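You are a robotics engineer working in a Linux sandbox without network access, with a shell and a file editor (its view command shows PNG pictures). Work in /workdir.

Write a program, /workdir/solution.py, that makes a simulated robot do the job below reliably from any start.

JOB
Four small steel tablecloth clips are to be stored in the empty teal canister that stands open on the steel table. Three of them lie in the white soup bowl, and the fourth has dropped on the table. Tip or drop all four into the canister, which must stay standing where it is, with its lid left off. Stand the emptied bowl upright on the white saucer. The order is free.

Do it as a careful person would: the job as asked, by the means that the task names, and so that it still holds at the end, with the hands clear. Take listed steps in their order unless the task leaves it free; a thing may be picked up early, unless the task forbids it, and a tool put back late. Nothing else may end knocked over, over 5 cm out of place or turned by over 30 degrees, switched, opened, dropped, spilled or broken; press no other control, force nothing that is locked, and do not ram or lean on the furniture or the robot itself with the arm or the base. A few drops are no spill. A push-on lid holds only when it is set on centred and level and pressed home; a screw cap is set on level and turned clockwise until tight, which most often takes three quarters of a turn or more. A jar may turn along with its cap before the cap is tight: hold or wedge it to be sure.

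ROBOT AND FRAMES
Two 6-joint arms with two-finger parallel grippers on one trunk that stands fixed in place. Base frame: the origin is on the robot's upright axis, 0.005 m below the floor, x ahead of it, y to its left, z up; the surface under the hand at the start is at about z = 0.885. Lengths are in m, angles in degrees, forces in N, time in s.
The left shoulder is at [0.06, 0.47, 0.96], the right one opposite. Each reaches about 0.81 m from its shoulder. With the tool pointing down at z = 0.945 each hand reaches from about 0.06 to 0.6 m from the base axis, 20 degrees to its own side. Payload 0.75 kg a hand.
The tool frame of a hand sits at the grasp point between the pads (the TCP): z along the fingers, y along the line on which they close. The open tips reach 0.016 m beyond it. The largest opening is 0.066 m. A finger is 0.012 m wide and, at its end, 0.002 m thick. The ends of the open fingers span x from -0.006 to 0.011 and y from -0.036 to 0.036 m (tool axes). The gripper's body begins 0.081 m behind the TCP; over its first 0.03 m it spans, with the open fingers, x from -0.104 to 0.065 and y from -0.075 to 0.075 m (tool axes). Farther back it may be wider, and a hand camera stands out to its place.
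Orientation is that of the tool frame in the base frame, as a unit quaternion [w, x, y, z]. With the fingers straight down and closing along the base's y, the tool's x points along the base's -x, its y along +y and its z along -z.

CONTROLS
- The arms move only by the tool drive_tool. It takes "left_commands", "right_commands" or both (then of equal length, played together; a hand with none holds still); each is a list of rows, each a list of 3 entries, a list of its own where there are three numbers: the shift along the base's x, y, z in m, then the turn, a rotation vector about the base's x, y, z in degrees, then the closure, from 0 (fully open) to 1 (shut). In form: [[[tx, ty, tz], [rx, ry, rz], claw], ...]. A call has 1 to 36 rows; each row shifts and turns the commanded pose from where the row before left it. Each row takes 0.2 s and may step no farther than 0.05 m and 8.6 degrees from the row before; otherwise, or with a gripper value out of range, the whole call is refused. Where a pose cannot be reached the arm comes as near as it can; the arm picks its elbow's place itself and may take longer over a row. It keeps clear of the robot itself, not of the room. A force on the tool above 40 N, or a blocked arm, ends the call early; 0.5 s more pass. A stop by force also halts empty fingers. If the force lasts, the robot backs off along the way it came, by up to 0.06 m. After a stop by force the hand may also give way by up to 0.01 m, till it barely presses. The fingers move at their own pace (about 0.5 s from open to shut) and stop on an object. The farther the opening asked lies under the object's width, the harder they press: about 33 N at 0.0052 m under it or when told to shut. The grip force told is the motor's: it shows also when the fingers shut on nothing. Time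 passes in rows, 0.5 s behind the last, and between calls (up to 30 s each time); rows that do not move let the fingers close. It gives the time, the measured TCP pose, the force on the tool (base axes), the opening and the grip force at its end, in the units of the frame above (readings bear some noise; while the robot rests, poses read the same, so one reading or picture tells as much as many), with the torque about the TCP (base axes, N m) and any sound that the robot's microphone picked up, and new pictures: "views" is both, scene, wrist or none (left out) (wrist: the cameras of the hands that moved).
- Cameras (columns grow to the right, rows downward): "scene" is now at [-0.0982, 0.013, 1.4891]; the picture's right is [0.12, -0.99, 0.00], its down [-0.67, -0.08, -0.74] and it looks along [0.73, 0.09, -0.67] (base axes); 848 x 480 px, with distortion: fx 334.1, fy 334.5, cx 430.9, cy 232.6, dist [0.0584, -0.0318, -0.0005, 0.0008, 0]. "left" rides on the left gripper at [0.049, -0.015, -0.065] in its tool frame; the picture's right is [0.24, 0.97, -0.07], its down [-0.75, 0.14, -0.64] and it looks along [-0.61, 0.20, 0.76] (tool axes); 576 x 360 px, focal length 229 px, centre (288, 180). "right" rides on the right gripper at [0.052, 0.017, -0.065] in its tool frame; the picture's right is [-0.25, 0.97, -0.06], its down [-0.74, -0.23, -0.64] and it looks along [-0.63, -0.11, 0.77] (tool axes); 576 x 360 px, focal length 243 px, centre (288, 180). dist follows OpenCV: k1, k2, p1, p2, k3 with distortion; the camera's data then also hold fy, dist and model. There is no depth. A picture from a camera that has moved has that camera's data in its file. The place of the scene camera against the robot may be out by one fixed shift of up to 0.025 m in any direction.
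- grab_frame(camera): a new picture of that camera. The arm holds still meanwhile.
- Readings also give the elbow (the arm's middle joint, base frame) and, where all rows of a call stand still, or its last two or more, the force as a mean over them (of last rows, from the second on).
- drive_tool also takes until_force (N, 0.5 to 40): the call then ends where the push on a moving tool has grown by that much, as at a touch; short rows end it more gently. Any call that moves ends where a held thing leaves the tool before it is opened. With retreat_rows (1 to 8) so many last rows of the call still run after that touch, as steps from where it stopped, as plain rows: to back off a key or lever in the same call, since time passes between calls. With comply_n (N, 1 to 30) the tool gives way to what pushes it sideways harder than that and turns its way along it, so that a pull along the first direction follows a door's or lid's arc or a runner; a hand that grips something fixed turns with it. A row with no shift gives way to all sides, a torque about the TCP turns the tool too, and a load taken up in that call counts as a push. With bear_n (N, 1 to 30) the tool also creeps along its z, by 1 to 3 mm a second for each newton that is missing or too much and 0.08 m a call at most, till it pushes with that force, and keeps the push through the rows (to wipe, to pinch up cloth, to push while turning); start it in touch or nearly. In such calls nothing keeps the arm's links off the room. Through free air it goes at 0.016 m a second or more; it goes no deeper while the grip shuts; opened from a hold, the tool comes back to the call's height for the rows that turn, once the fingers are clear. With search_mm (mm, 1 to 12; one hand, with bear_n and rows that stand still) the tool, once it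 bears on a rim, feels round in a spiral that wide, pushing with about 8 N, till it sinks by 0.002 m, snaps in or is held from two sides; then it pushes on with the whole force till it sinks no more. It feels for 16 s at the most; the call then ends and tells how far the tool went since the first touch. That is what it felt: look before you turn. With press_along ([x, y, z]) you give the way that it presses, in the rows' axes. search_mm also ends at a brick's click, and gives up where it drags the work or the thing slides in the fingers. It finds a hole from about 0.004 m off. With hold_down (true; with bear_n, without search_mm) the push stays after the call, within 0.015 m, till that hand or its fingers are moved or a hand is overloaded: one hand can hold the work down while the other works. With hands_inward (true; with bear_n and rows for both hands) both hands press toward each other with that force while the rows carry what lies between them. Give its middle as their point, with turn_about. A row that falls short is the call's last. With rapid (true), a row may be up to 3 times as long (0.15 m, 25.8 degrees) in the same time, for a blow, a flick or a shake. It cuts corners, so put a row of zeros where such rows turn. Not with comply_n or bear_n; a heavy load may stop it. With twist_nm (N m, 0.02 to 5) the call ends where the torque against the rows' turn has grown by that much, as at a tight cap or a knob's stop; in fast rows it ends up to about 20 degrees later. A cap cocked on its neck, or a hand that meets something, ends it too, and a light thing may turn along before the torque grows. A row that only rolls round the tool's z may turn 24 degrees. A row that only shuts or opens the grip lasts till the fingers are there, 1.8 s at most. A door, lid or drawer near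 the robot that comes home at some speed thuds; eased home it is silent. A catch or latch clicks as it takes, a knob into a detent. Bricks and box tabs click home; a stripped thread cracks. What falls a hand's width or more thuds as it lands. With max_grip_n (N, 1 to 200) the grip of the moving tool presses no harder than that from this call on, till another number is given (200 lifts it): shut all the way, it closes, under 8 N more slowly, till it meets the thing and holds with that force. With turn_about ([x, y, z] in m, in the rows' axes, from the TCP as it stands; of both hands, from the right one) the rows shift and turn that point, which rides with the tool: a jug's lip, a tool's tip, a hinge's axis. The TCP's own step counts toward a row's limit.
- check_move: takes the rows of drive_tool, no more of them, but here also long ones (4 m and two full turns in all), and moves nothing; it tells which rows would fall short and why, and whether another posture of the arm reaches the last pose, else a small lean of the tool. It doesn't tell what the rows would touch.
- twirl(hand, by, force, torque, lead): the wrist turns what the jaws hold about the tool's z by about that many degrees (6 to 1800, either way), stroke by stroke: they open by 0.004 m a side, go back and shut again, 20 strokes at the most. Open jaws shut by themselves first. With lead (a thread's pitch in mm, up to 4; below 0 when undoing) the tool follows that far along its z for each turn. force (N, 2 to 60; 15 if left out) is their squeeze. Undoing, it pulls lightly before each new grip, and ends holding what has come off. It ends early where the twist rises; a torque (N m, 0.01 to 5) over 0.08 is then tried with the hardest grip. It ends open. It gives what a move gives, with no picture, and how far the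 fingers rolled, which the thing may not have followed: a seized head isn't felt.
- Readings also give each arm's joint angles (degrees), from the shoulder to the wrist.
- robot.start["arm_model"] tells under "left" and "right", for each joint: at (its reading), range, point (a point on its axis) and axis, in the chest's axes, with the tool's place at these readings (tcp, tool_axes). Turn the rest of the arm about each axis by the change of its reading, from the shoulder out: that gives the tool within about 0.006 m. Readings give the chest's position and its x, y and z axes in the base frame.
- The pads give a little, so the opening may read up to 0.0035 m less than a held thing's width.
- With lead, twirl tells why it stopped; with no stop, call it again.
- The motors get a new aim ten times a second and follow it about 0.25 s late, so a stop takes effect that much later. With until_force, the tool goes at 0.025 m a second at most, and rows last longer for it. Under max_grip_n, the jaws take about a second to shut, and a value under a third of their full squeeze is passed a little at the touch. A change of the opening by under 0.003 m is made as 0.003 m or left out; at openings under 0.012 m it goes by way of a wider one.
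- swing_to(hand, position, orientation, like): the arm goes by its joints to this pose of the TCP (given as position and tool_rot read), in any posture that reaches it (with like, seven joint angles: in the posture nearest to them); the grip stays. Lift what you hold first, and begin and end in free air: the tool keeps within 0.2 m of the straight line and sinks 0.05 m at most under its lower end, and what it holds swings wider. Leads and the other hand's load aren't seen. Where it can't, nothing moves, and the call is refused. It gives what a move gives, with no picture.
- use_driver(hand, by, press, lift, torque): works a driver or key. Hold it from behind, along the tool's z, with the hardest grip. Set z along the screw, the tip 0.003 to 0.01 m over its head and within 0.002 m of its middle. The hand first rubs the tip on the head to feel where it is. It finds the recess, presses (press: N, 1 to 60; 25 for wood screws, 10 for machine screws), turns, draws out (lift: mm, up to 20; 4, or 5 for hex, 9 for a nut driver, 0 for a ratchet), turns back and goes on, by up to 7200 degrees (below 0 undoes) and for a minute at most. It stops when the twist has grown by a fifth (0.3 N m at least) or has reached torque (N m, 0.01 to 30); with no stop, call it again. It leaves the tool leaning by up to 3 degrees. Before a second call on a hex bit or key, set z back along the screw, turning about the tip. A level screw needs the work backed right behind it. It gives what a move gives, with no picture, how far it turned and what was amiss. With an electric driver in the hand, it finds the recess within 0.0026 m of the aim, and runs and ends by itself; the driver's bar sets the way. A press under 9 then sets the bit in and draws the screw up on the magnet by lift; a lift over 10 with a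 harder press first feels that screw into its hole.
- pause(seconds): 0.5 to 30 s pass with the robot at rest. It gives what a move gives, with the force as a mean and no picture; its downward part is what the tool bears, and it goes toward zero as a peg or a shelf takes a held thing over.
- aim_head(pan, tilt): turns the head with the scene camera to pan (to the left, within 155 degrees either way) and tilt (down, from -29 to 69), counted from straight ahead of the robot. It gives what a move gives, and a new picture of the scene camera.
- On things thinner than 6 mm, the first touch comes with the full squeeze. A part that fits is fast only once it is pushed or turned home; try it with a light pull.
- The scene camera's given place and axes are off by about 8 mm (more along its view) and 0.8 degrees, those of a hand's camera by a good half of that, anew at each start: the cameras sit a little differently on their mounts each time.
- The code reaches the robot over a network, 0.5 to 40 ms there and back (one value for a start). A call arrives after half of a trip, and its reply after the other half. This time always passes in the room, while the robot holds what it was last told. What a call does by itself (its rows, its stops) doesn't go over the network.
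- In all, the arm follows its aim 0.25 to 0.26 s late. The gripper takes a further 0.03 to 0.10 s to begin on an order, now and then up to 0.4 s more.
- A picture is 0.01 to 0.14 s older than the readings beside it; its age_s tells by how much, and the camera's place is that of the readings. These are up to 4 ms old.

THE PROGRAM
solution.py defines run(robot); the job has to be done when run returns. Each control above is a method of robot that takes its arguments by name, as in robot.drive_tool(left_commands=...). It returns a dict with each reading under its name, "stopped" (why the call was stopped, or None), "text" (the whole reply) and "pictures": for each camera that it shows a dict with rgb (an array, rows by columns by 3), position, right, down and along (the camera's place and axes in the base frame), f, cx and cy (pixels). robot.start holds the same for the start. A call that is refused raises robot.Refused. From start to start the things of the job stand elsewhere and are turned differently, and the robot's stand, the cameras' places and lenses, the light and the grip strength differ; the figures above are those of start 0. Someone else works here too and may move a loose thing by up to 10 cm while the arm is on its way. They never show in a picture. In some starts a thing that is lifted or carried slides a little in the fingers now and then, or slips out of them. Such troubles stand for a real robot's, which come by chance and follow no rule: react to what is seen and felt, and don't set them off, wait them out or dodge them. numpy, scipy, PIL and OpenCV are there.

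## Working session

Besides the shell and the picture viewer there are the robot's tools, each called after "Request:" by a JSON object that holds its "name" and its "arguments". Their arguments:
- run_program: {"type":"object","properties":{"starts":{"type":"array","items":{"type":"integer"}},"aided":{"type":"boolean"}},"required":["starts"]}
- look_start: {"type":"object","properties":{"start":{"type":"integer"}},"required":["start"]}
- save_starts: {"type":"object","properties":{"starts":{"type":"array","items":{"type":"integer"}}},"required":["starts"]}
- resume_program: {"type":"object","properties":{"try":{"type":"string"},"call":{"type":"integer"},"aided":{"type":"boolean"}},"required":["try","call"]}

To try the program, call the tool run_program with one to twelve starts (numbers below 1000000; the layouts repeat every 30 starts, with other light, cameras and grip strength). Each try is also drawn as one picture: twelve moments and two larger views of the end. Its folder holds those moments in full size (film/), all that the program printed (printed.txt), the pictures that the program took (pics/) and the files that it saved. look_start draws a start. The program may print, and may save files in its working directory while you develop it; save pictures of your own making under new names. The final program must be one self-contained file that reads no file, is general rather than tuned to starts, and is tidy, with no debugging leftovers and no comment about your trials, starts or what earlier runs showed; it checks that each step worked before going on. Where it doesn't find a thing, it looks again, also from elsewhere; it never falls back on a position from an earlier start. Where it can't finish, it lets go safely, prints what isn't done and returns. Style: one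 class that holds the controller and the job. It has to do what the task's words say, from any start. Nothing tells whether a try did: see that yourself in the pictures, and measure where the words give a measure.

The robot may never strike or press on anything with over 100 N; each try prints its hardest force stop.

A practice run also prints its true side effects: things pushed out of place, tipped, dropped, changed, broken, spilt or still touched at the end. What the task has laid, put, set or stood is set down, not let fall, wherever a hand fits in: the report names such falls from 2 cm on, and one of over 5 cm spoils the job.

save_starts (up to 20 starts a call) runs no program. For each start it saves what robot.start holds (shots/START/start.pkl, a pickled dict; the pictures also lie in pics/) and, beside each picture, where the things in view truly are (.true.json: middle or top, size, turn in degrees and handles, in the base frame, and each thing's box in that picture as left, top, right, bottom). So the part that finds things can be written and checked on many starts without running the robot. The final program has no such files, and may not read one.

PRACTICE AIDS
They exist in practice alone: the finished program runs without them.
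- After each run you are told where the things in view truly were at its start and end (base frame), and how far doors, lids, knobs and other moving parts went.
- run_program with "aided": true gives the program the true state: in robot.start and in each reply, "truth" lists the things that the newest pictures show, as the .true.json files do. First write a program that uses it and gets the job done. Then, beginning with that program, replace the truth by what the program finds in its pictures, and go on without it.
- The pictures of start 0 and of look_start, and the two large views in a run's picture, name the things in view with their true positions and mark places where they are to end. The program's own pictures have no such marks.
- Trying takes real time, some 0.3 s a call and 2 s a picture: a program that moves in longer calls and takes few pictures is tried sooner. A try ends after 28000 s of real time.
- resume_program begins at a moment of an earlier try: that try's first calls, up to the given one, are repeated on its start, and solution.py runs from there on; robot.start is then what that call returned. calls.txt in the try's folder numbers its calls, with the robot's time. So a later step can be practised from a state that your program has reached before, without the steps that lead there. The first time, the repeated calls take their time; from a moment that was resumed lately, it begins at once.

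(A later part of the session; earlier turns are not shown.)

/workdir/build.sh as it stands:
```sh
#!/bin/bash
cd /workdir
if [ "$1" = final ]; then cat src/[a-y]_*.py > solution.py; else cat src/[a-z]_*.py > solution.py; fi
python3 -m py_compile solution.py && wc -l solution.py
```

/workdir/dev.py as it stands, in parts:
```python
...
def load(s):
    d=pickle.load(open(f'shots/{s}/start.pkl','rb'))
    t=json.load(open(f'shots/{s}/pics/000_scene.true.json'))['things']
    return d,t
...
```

View /workdir/v/a.png

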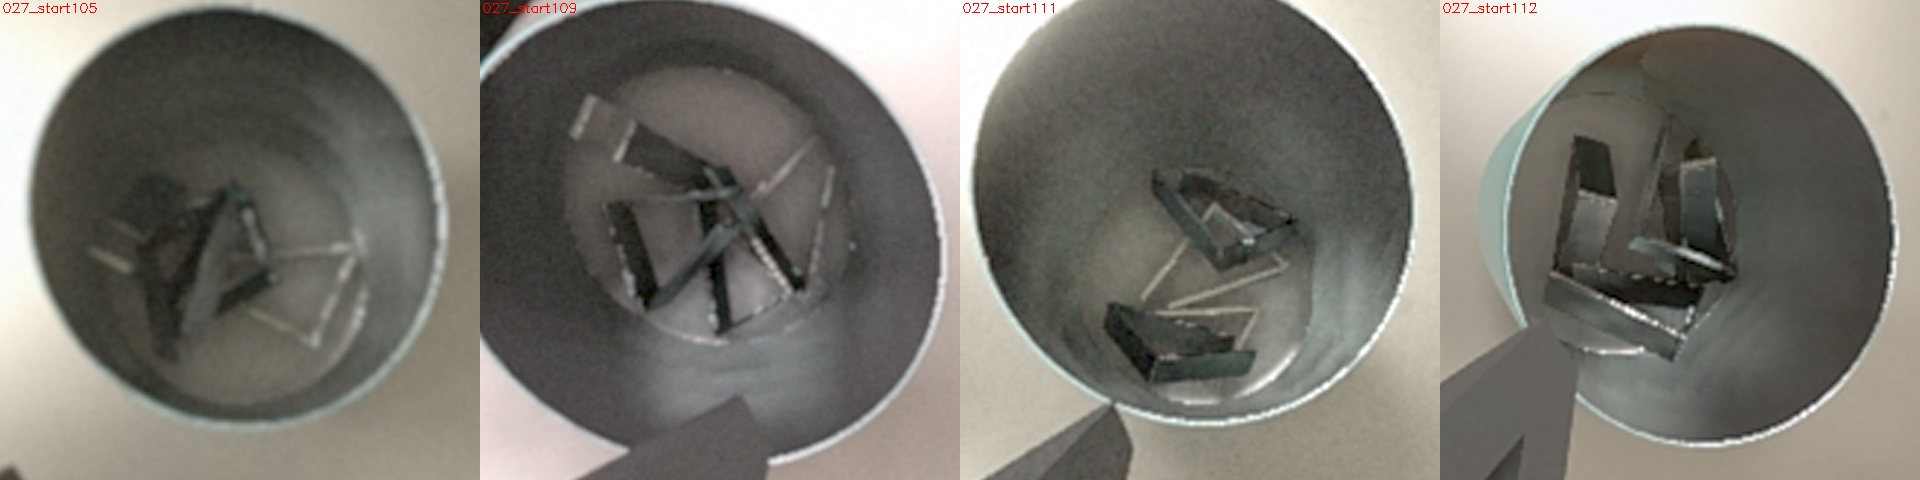

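```bash
cd /workdir && cat > can2.py <<'E'
import sys,glob,json,cv2,numpy as np
T={120:[0.289,-0.086,0.953],121:[0.464,-0.141,0.955],123:[0.423,-0.073,0.95],126:[0.347,-0.157,0.956],127:[0.448,-0.053,0.943],131:[0.392,-0.068,0.943]}
ims=[]
for s,c in T.items():
    f=sorted(glob.glob(f'runs/028_start{s}/pics/*.png'))[-2]
    j=json.load(open(f[:-4]+'.json'));j=j.get('camera',j) if isinstance(j.get('camera'),dict) else j
    im=cv2.imread(f)
    p=np.array(c)+[0,0,-.045]-j['position'];d=p@j['along'];fo=j.get('f',235)
    u,v=288+fo*(p@j['right'])/d,180+fo*(p@j['down'])/d;r=fo*.085/d
    k=260/r;M=np.array([[k,0,260-k*u],[0,k,260-k*v]])
    o=cv2.warpAffine(im,M,(520,520),flags=cv2.INTER_CUBIC);o=np.uint8(255*(o/255)**.55);cv2.putText(o,str(s),(2,16),0,.6,(0,0,255));ims.append(o)
cv2.imwrite('v/b.png',np.vstack([np.hstack(ims[:3]),np.hstack(ims[3:])]))
E
cat runs/028_start120/pics/176_right.json | head -c 600; python3 can2.py
```

```text
{"position": [0.3063, -0.0998, 1.2087], "right": [0.4049, 0.8713, 0.2773], "down": [0.8518, -0.4697, 0.2322], "along": [0.3326, 0.1422, -0.9323], "f": 210.7, "cx": 288.0, "cy": 180.0, "age_s": 0.052}
```

View /workdir/v/b.png

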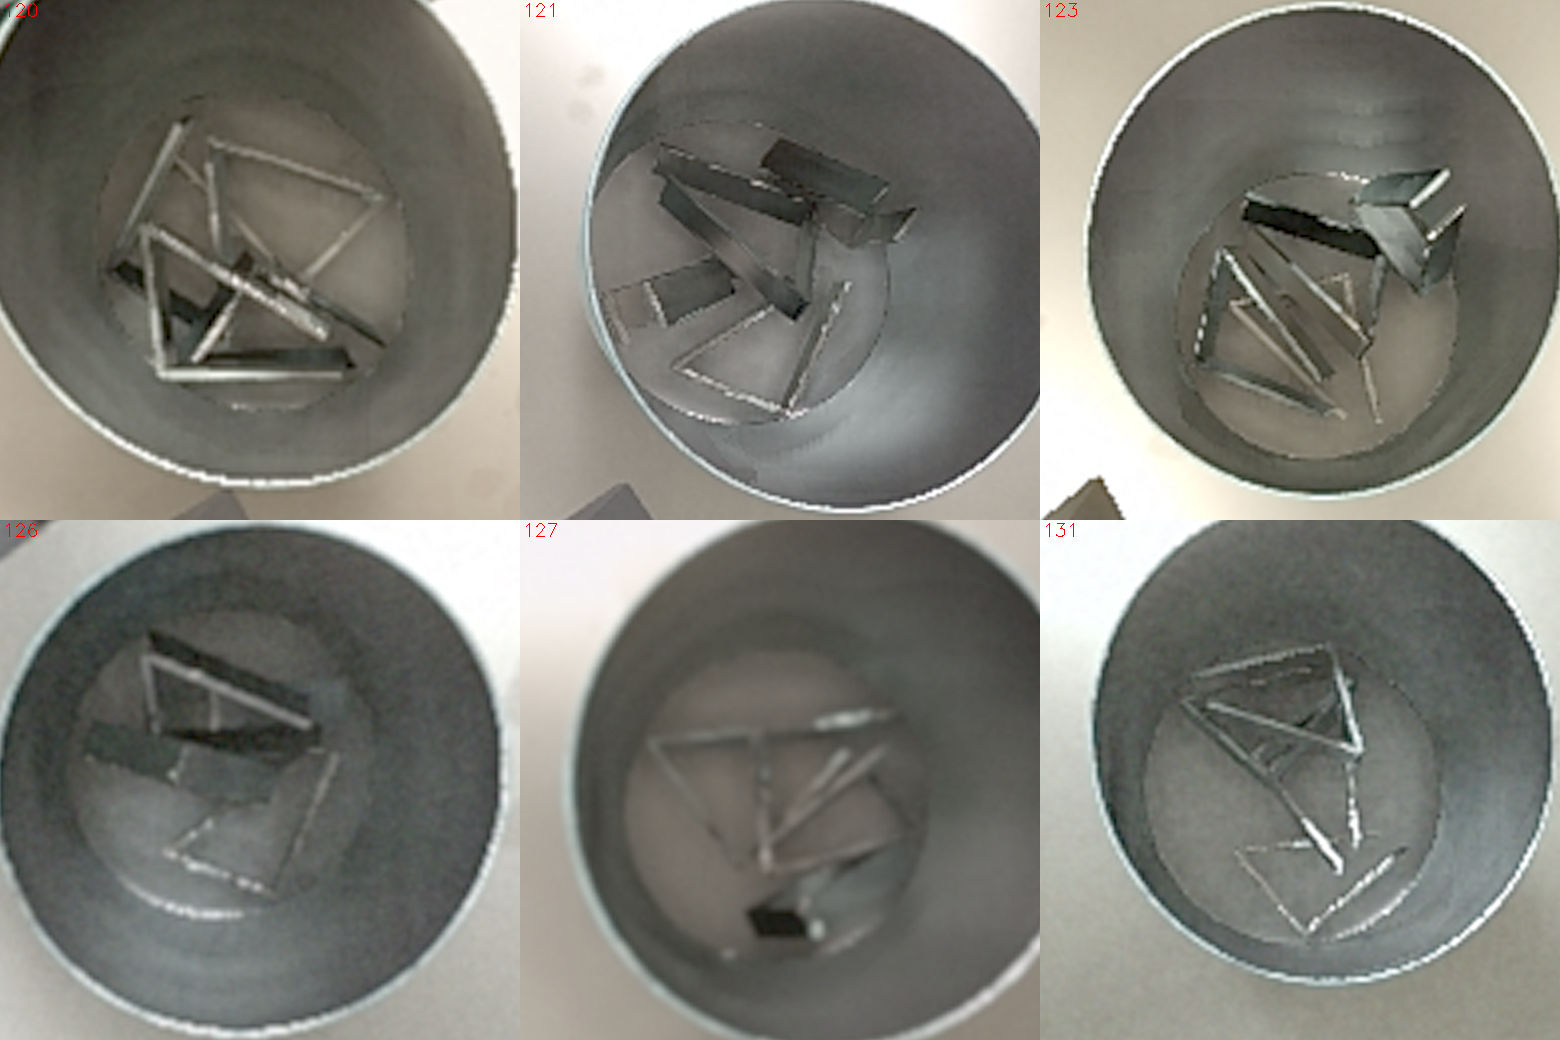

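View /workdir/runs/028_start122/film.png

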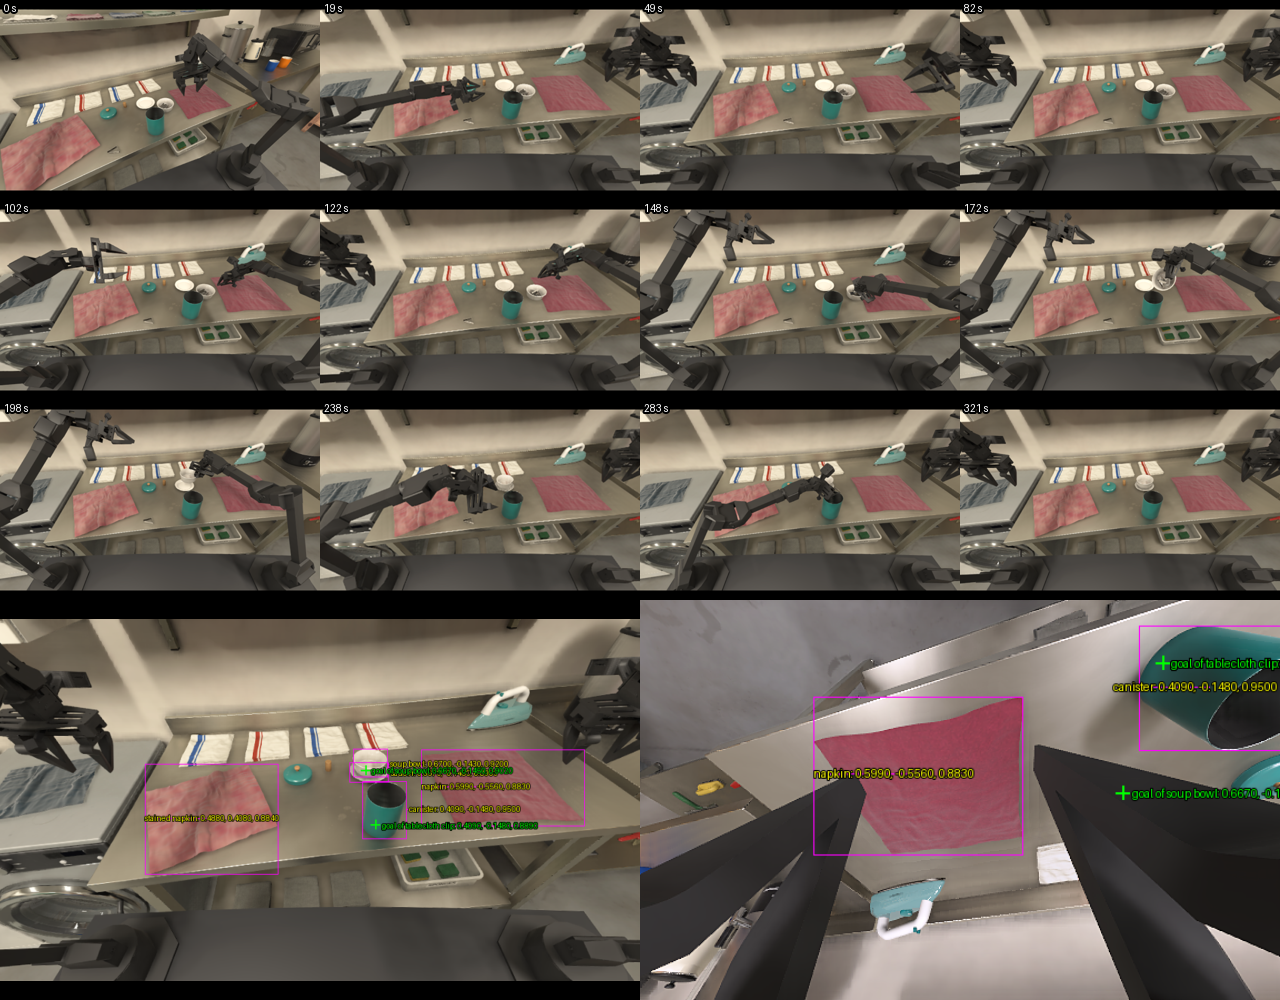

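```bash
cd /workdir && cat > solution.py <<'E'
def run(robot):
    reply = robot.grab_frame(camera="right")
    truth = reply["truth"]
    print(str(truth)[:1800])
E
cat solution.py; md5sum final_028.py
```

```text
def run(robot):
    reply = robot.grab_frame(camera="right")
    truth = reply["truth"]
    print(str(truth)[:1800])
ada6d5ffb1f6b5e191f38f74d354e895  final_028.py
```

Request:
{"name": "resume_program", "arguments": {"try": "028_start131", "call": 156, "aided": true}}

```text
start 131: the program ran to its end; ended at 318 s after 1 calls; force stops 0; side effects: none; picture: runs/029_start131/film.png
truly, at the start (base frame, m): tablecloth clip middle [0.504, -0.278, 0.89], turned -94.0 degrees; canister middle [0.392, -0.068, 0.943], turned 155.0 degrees; tablecloth clip middle [0.498, -0.256, 0.902], turned -54.0 degrees; tablecloth clip middle [0.5, -0.248, 0.89], turned 21.0 degrees; tablecloth clip middle [0.451, 0.083, 0.882], turned -91.0 degrees; soup bowl middle [0.491, -0.266, 0.905], turned -86.0 degrees; saucer middle [0.659, -0.178, 0.884], turned -2.0 degrees; stained napkin middle [0.451, 0.412, 0.877], its own corners [[0.218, 0.499, 0.877], [0.358, 0.182, 0.877], [0.683, 0.323, 0.877], [0.542, 0.647, 0.878]], 99% lying open
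truly, at the end (base frame, m): tablecloth clip middle [0.403, -0.059, 0.895], turned -31.0 degrees; canister middle [0.392, -0.068, 0.943], turned 155.0 degrees; tablecloth clip middle [0.406, -0.083, 0.886], turned 61.0 degrees; tablecloth clip middle [0.372, -0.041, 0.887], turned 69.0 degrees; tablecloth clip middle [0.377, -0.05, 0.902], turned -144.0 degrees; soup bowl middle [0.662, -0.176, 0.914], turned -133.0 degrees; saucer middle [0.659, -0.178, 0.884], turned -2.0 degrees; stained napkin middle [0.451, 0.412, 0.877], its own corners [[0.218, 0.499, 0.877], [0.358, 0.182, 0.877], [0.683, 0.323, 0.877], [0.542, 0.647, 0.878]], 99% lying open; wine cork middle [0.634, 0.005, 0.897], turned -86.0 degrees; lid middle [0.605, 0.123, 0.898], turned -86.0 degrees
truly, parts that move: iron heat dial turns from 0 (shut) to 270 (open) degrees: 0 at the start, 0 to 0 on the way, 0 at the end
[{'name': 'tablecloth clip', 'centre': [0.403, -0.059, 0.895], 'size': [0.047, 0.038, 0.012], 'yaw': -31.0, 'tilt': 13, 'foot_top_z': [0.882, 0.908]}, {'name': 'canister', 'centre': [0.392, -0.068, 0.943], 'size': [0.106, 0.106, 0.135], 'yaw': 155.0, 'tilt': 0, 'foot_top_z': [0.876, 1.011]}, {'name': 'tablecloth clip', 'centre': [0.406, -0.083, 0.886], 'size': [0.047, 0.038, 0.012], 'yaw': 61.0, 'tilt': 0, 'foot_top_z': [0.88, 0.892]}, {'name': 'tablecloth clip', 'centre': [0.372, -0.041, 0.887], 'size': [0.047, 0.038, 0.012], 'yaw': 69.0, 'tilt': 13, 'foot_top_z': [0.874, 0.9]}, {'name': 'tablecloth clip', 'centre': [0.377, -0.05, 0.902], 'size': [0.047, 0.038, 0.012], 'yaw': -144.0, 'tilt': 13, 'foot_top_z': [0.892, 0.913]}, {'name': 'soup bowl', 'centre': [0.662, -0.176, 0.914], 'size': [0.124, 0.118, 0.058], 'yaw': -133.0, 'tilt': 0, 'foot_top_z': [0.885, 0.943]}, {'name':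 'saucer', 'centre': [0.659, -0.178, 0.884], 'size': [0.144, 0.144, 0.016], 'yaw': -2.0, 'tilt': 0, 'foot_top_z': [0.876, 0.892]}, {'name': 'stained napkin', 'centre': [0.451, 0.412, 0.877], 'corners': [[0.683, 0.323, 0.877], [0.542, 0.647, 0.878], [0.218, 0.499, 0.877], [0.358, 0.182, 0.877]], 'top_z': 0.889, 'own_corners': [[0.218, 0.499, 0.877], [0.358, 0.182, 0.877], [0.683, 0.323, 0.877], [0.542, 0.647, 0.878]], 'lies_open': 0.99}, {'name': 'wine cork', 'centre': [0.634, 0.005, 0.897], 'size': [0.024, 0.024, 0.042], 'yaw': -86.0, 'tilt': 0, 'foot_top_z': [0.876, 0.918]}, {'name': 'lid', 'centre': [0.605, 0.123, 0.898], 'size': [0.112, 0.112, 0.044], 'yaw': -86.0, 'tilt': 0, 'foot_top_z': [0.876, 0.92], 'handles': [[0.605, 0.123, 0.915]]}]
```

Request:
{"name": "resume_program", "arguments": {"try": "028_start127", "call": 345, "aided": true}}

```text
start 127: the program ran to its end; ended at 615 s after 1 calls; force stops 0; side effects: none; picture: runs/030_start127/film.png
truly, at the start (base frame, m): tablecloth clip middle [0.47, -0.253, 0.89], turned -108.0 degrees; canister middle [0.448, -0.053, 0.943], turned 166.0 degrees; tablecloth clip middle [0.448, -0.248, 0.901], turned -59.0 degrees; tablecloth clip middle [0.476, -0.222, 0.89], turned 3.0 degrees; tablecloth clip middle [0.398, 0.078, 0.882], turned -10.0 degrees; soup bowl middle [0.461, -0.238, 0.905], turned -95.0 degrees; saucer middle [0.636, -0.125, 0.884], turned -7.0 degrees; stained napkin middle [0.531, 0.437, 0.877], its own corners [[0.316, 0.561, 0.877], [0.402, 0.225, 0.877], [0.746, 0.312, 0.877], [0.659, 0.654, 0.878]], 99% lying open
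truly, at the end (base frame, m): tablecloth clip middle [0.462, -0.043, 0.898], turned 14.0 degrees; canister middle [0.448, -0.053, 0.943], turned 165.0 degrees; tablecloth clip middle [0.468, -0.061, 0.886], turned -126.0 degrees; tablecloth clip middle [0.425, -0.055, 0.894], turned -81.0 degrees; tablecloth clip middle [0.467, -0.077, 0.887], turned 36.0 degrees; soup bowl middle [0.64, -0.122, 0.914], turned 172.0 degrees; saucer middle [0.636, -0.125, 0.884], turned -7.0 degrees; wine cork middle [0.645, 0.006, 0.897], turned -95.0 degrees; lid middle [0.637, 0.127, 0.898], turned -95.0 degrees; stained napkin middle [0.531, 0.437, 0.877], its own corners [[0.316, 0.561, 0.877], [0.402, 0.225, 0.877], [0.746, 0.312, 0.877], [0.659, 0.654, 0.878]], 99% lying open
truly, parts that move: iron heat dial turns from 0 (shut) to 270 (open) degrees: 0 at the start, 0 to 0 on the way, 0 at the end
[{'name': 'tablecloth clip', 'centre': [0.462, -0.043, 0.898], 'size': [0.047, 0.037, 0.012], 'yaw': 14.0, 'tilt': 164, 'foot_top_z': [0.884, 0.911]}, {'name': 'canister', 'centre': [0.448, -0.053, 0.943], 'size': [0.106, 0.106, 0.135], 'yaw': 165.0, 'tilt': 0, 'foot_top_z': [0.876, 1.011]}, {'name': 'tablecloth clip', 'centre': [0.468, -0.061, 0.886], 'size': [0.047, 0.037, 0.012], 'yaw': -126.0, 'tilt': 0, 'foot_top_z': [0.88, 0.892]}, {'name': 'tablecloth clip', 'centre': [0.425, -0.055, 0.894], 'size': [0.047, 0.037, 0.012], 'yaw': -81.0, 'tilt': 164, 'foot_top_z': [0.88, 0.908]}, {'name': 'tablecloth clip', 'centre': [0.467, -0.077, 0.887], 'size': [0.047, 0.037, 0.012], 'yaw': 36.0, 'tilt': 83, 'foot_top_z': [0.86, 0.915]}, {'name': 'soup bowl', 'centre': [0.64, -0.122, 0.914], 'size': [0.124, 0.118, 0.058], 'yaw': 172.0, 'tilt': 0, 'foot_top_z': [0.885, 0.943]}, {'name':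 'saucer', 'centre': [0.636, -0.125, 0.884], 'size': [0.144, 0.144, 0.016], 'yaw': -7.0, 'tilt': 0, 'foot_top_z': [0.876, 0.892]}, {'name': 'wine cork', 'centre': [0.645, 0.006, 0.897], 'size': [0.024, 0.024, 0.042], 'yaw': -95.0, 'tilt': 0, 'foot_top_z': [0.876, 0.918]}, {'name': 'lid', 'centre': [0.637, 0.127, 0.898], 'size': [0.112, 0.112, 0.044], 'yaw': -95.0, 'tilt': 0, 'foot_top_z': [0.876, 0.92], 'handles': [[0.637, 0.127, 0.915]]}, {'name': 'stained napkin', 'centre': [0.531, 0.437, 0.877], 'corners': [[0.746, 0.312, 0.877], [0.659, 0.654, 0.878], [0.316, 0.561, 0.877], [0.402, 0.225, 0.877]], 'top_z': 0.889, 'own_corners': [[0.316, 0.561, 0.877], [0.402, 0.225, 0.877], [0.746, 0.312, 0.877], [0.659, 0.654, 0.878]], 'lies_open': 0.99}]
```

Request:
{"name": "resume_program", "arguments": {"try": "028_start126", "call": 160, "aided": true}}

```text
start 126: the program ran to its end; ended at 325 s after 1 calls; force stops 0; side effects: none; picture: runs/031_start126/film.png
truly, at the start (base frame, m): tablecloth clip middle [0.453, -0.33, 0.924], turned -125.0 degrees; canister middle [0.347, -0.157, 0.956], turned 152.0 degrees; tablecloth clip middle [0.487, -0.317, 0.916], turned -59.0 degrees; tablecloth clip middle [0.461, -0.326, 0.903], turned -135.0 degrees; tablecloth clip middle [0.514, -0.052, 0.895], turned -176.0 degrees; soup bowl middle [0.459, -0.313, 0.917], turned -95.0 degrees; saucer middle [0.627, -0.249, 0.896], turned -109.0 degrees; stained napkin middle [0.525, 0.363, 0.889], its own corners [[0.31, 0.486, 0.889], [0.398, 0.15, 0.889], [0.741, 0.239, 0.889], [0.653, 0.58, 0.89]], 99% lying open; napkin middle [0.437, -0.602, 0.889], its own corners [[0.286, -0.386, 0.89], [0.226, -0.745, 0.889], [0.581, -0.81, 0.889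], [0.641, -0.452, 0.889]], 100% lying open
truly, at the end (base frame, m): tablecloth clip middle [0.363, -0.157, 0.899], turned 120.0 degrees; canister middle [0.347, -0.157, 0.956], turned 152.0 degrees; tablecloth clip middle [0.337, -0.166, 0.904], turned -143.0 degrees; tablecloth clip middle [0.336, -0.139, 0.897], turned 53.0 degrees; tablecloth clip middle [0.331, -0.14, 0.924], turned 54.0 degrees; soup bowl middle [0.63, -0.253, 0.926], turned -157.0 degrees; saucer middle [0.627, -0.249, 0.896], turned -109.0 degrees; wine cork middle [0.641, -0.068, 0.909], turned -95.0 degrees; stained napkin middle [0.525, 0.363, 0.889], its own corners [[0.31, 0.486, 0.889], [0.398, 0.15, 0.889], [0.741, 0.239, 0.889], [0.653, 0.58, 0.89]], 99% lying open; lid middle [0.632, 0.053, 0.91], turned -95.0 degrees
truly, parts that move: iron heat dial turns from 0 (shut) to 270 (open) degrees: 0 at the start, 0 to 0 on the way, 0 at the end
[{'name': 'tablecloth clip', 'centre': [0.363, -0.157, 0.899], 'size': [0.051, 0.041, 0.013], 'yaw': 120.0, 'tilt': 0, 'foot_top_z': [0.892, 0.906]}, {'name': 'canister', 'centre': [0.347, -0.157, 0.956], 'size': [0.106, 0.106, 0.135], 'yaw': 152.0, 'tilt': 0, 'foot_top_z': [0.888, 1.023]}, {'name': 'tablecloth clip', 'centre': [0.337, -0.166, 0.904], 'size': [0.051, 0.041, 0.013], 'yaw': -143.0, 'tilt': 90, 'foot_top_z': [0.871, 0.937]}, {'name': 'tablecloth clip', 'centre': [0.336, -0.139, 0.897], 'size': [0.051, 0.041, 0.013], 'yaw': 53.0, 'tilt': 90, 'foot_top_z': [0.866, 0.928]}, {'name': 'tablecloth clip', 'centre': [0.331, -0.14, 0.924], 'size': [0.051, 0.041, 0.013], 'yaw': 54.0, 'tilt': 40, 'foot_top_z': [0.903, 0.945]}, {'name': 'soup bowl', 'centre': [0.63, -0.253, 0.926], 'size': [0.124, 0.118, 0.058], 'yaw': -157.0, 'tilt':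 0, 'foot_top_z': [0.897, 0.955]}, {'name': 'saucer', 'centre': [0.627, -0.249, 0.896], 'size': [0.144, 0.144, 0.016], 'yaw': -109.0, 'tilt': 0, 'foot_top_z': [0.888, 0.904]}, {'name': 'wine cork', 'centre': [0.641, -0.068, 0.909], 'size': [0.024, 0.024, 0.042], 'yaw': -95.0, 'tilt': 0, 'foot_top_z': [0.888, 0.93]}, {'name': 'stained napkin', 'centre': [0.525, 0.363, 0.889], 'corners': [[0.741, 0.239, 0.889], [0.653, 0.58, 0.89], [0.31, 0.486, 0.889], [0.398, 0.15, 0.889]], 'top_z': 0.901, 'own_corners': [[0.31, 0.486, 0.889], [0.398, 0.15, 0.889], [0.741, 0.239, 0.889], [0.653, 0.58, 0.89]], 'lies_open': 0.99}, {'name': 'lid', 'centre': [0.632, 0.053, 0.91], 'size': [0.112, 0.112, 0.044], 'yaw': -95.0, 'tilt': 0, 'foot_top_z': [0.888, 0.932], 'handles': [[0.632, 0.053, 0.927]]}]
```

```bash
cd /workdir && ./build.sh final && md5sum solution.py final_028.py && grep -nE "open\(|pickle|imwrite|truth|Spy" solution.py; python3 - <<'E'
import cv2,numpy as np
ims=[cv2.imread(f'runs/028_start{s}/film.png')[:600] for s in (127,129,124)]
cv2.imwrite('v/c.png',np.vstack(ims))
E
```

```text
1508 solution.py
ada6d5ffb1f6b5e191f38f74d354e895  solution.py
ada6d5ffb1f6b5e191f38f74d354e895  final_028.py
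```

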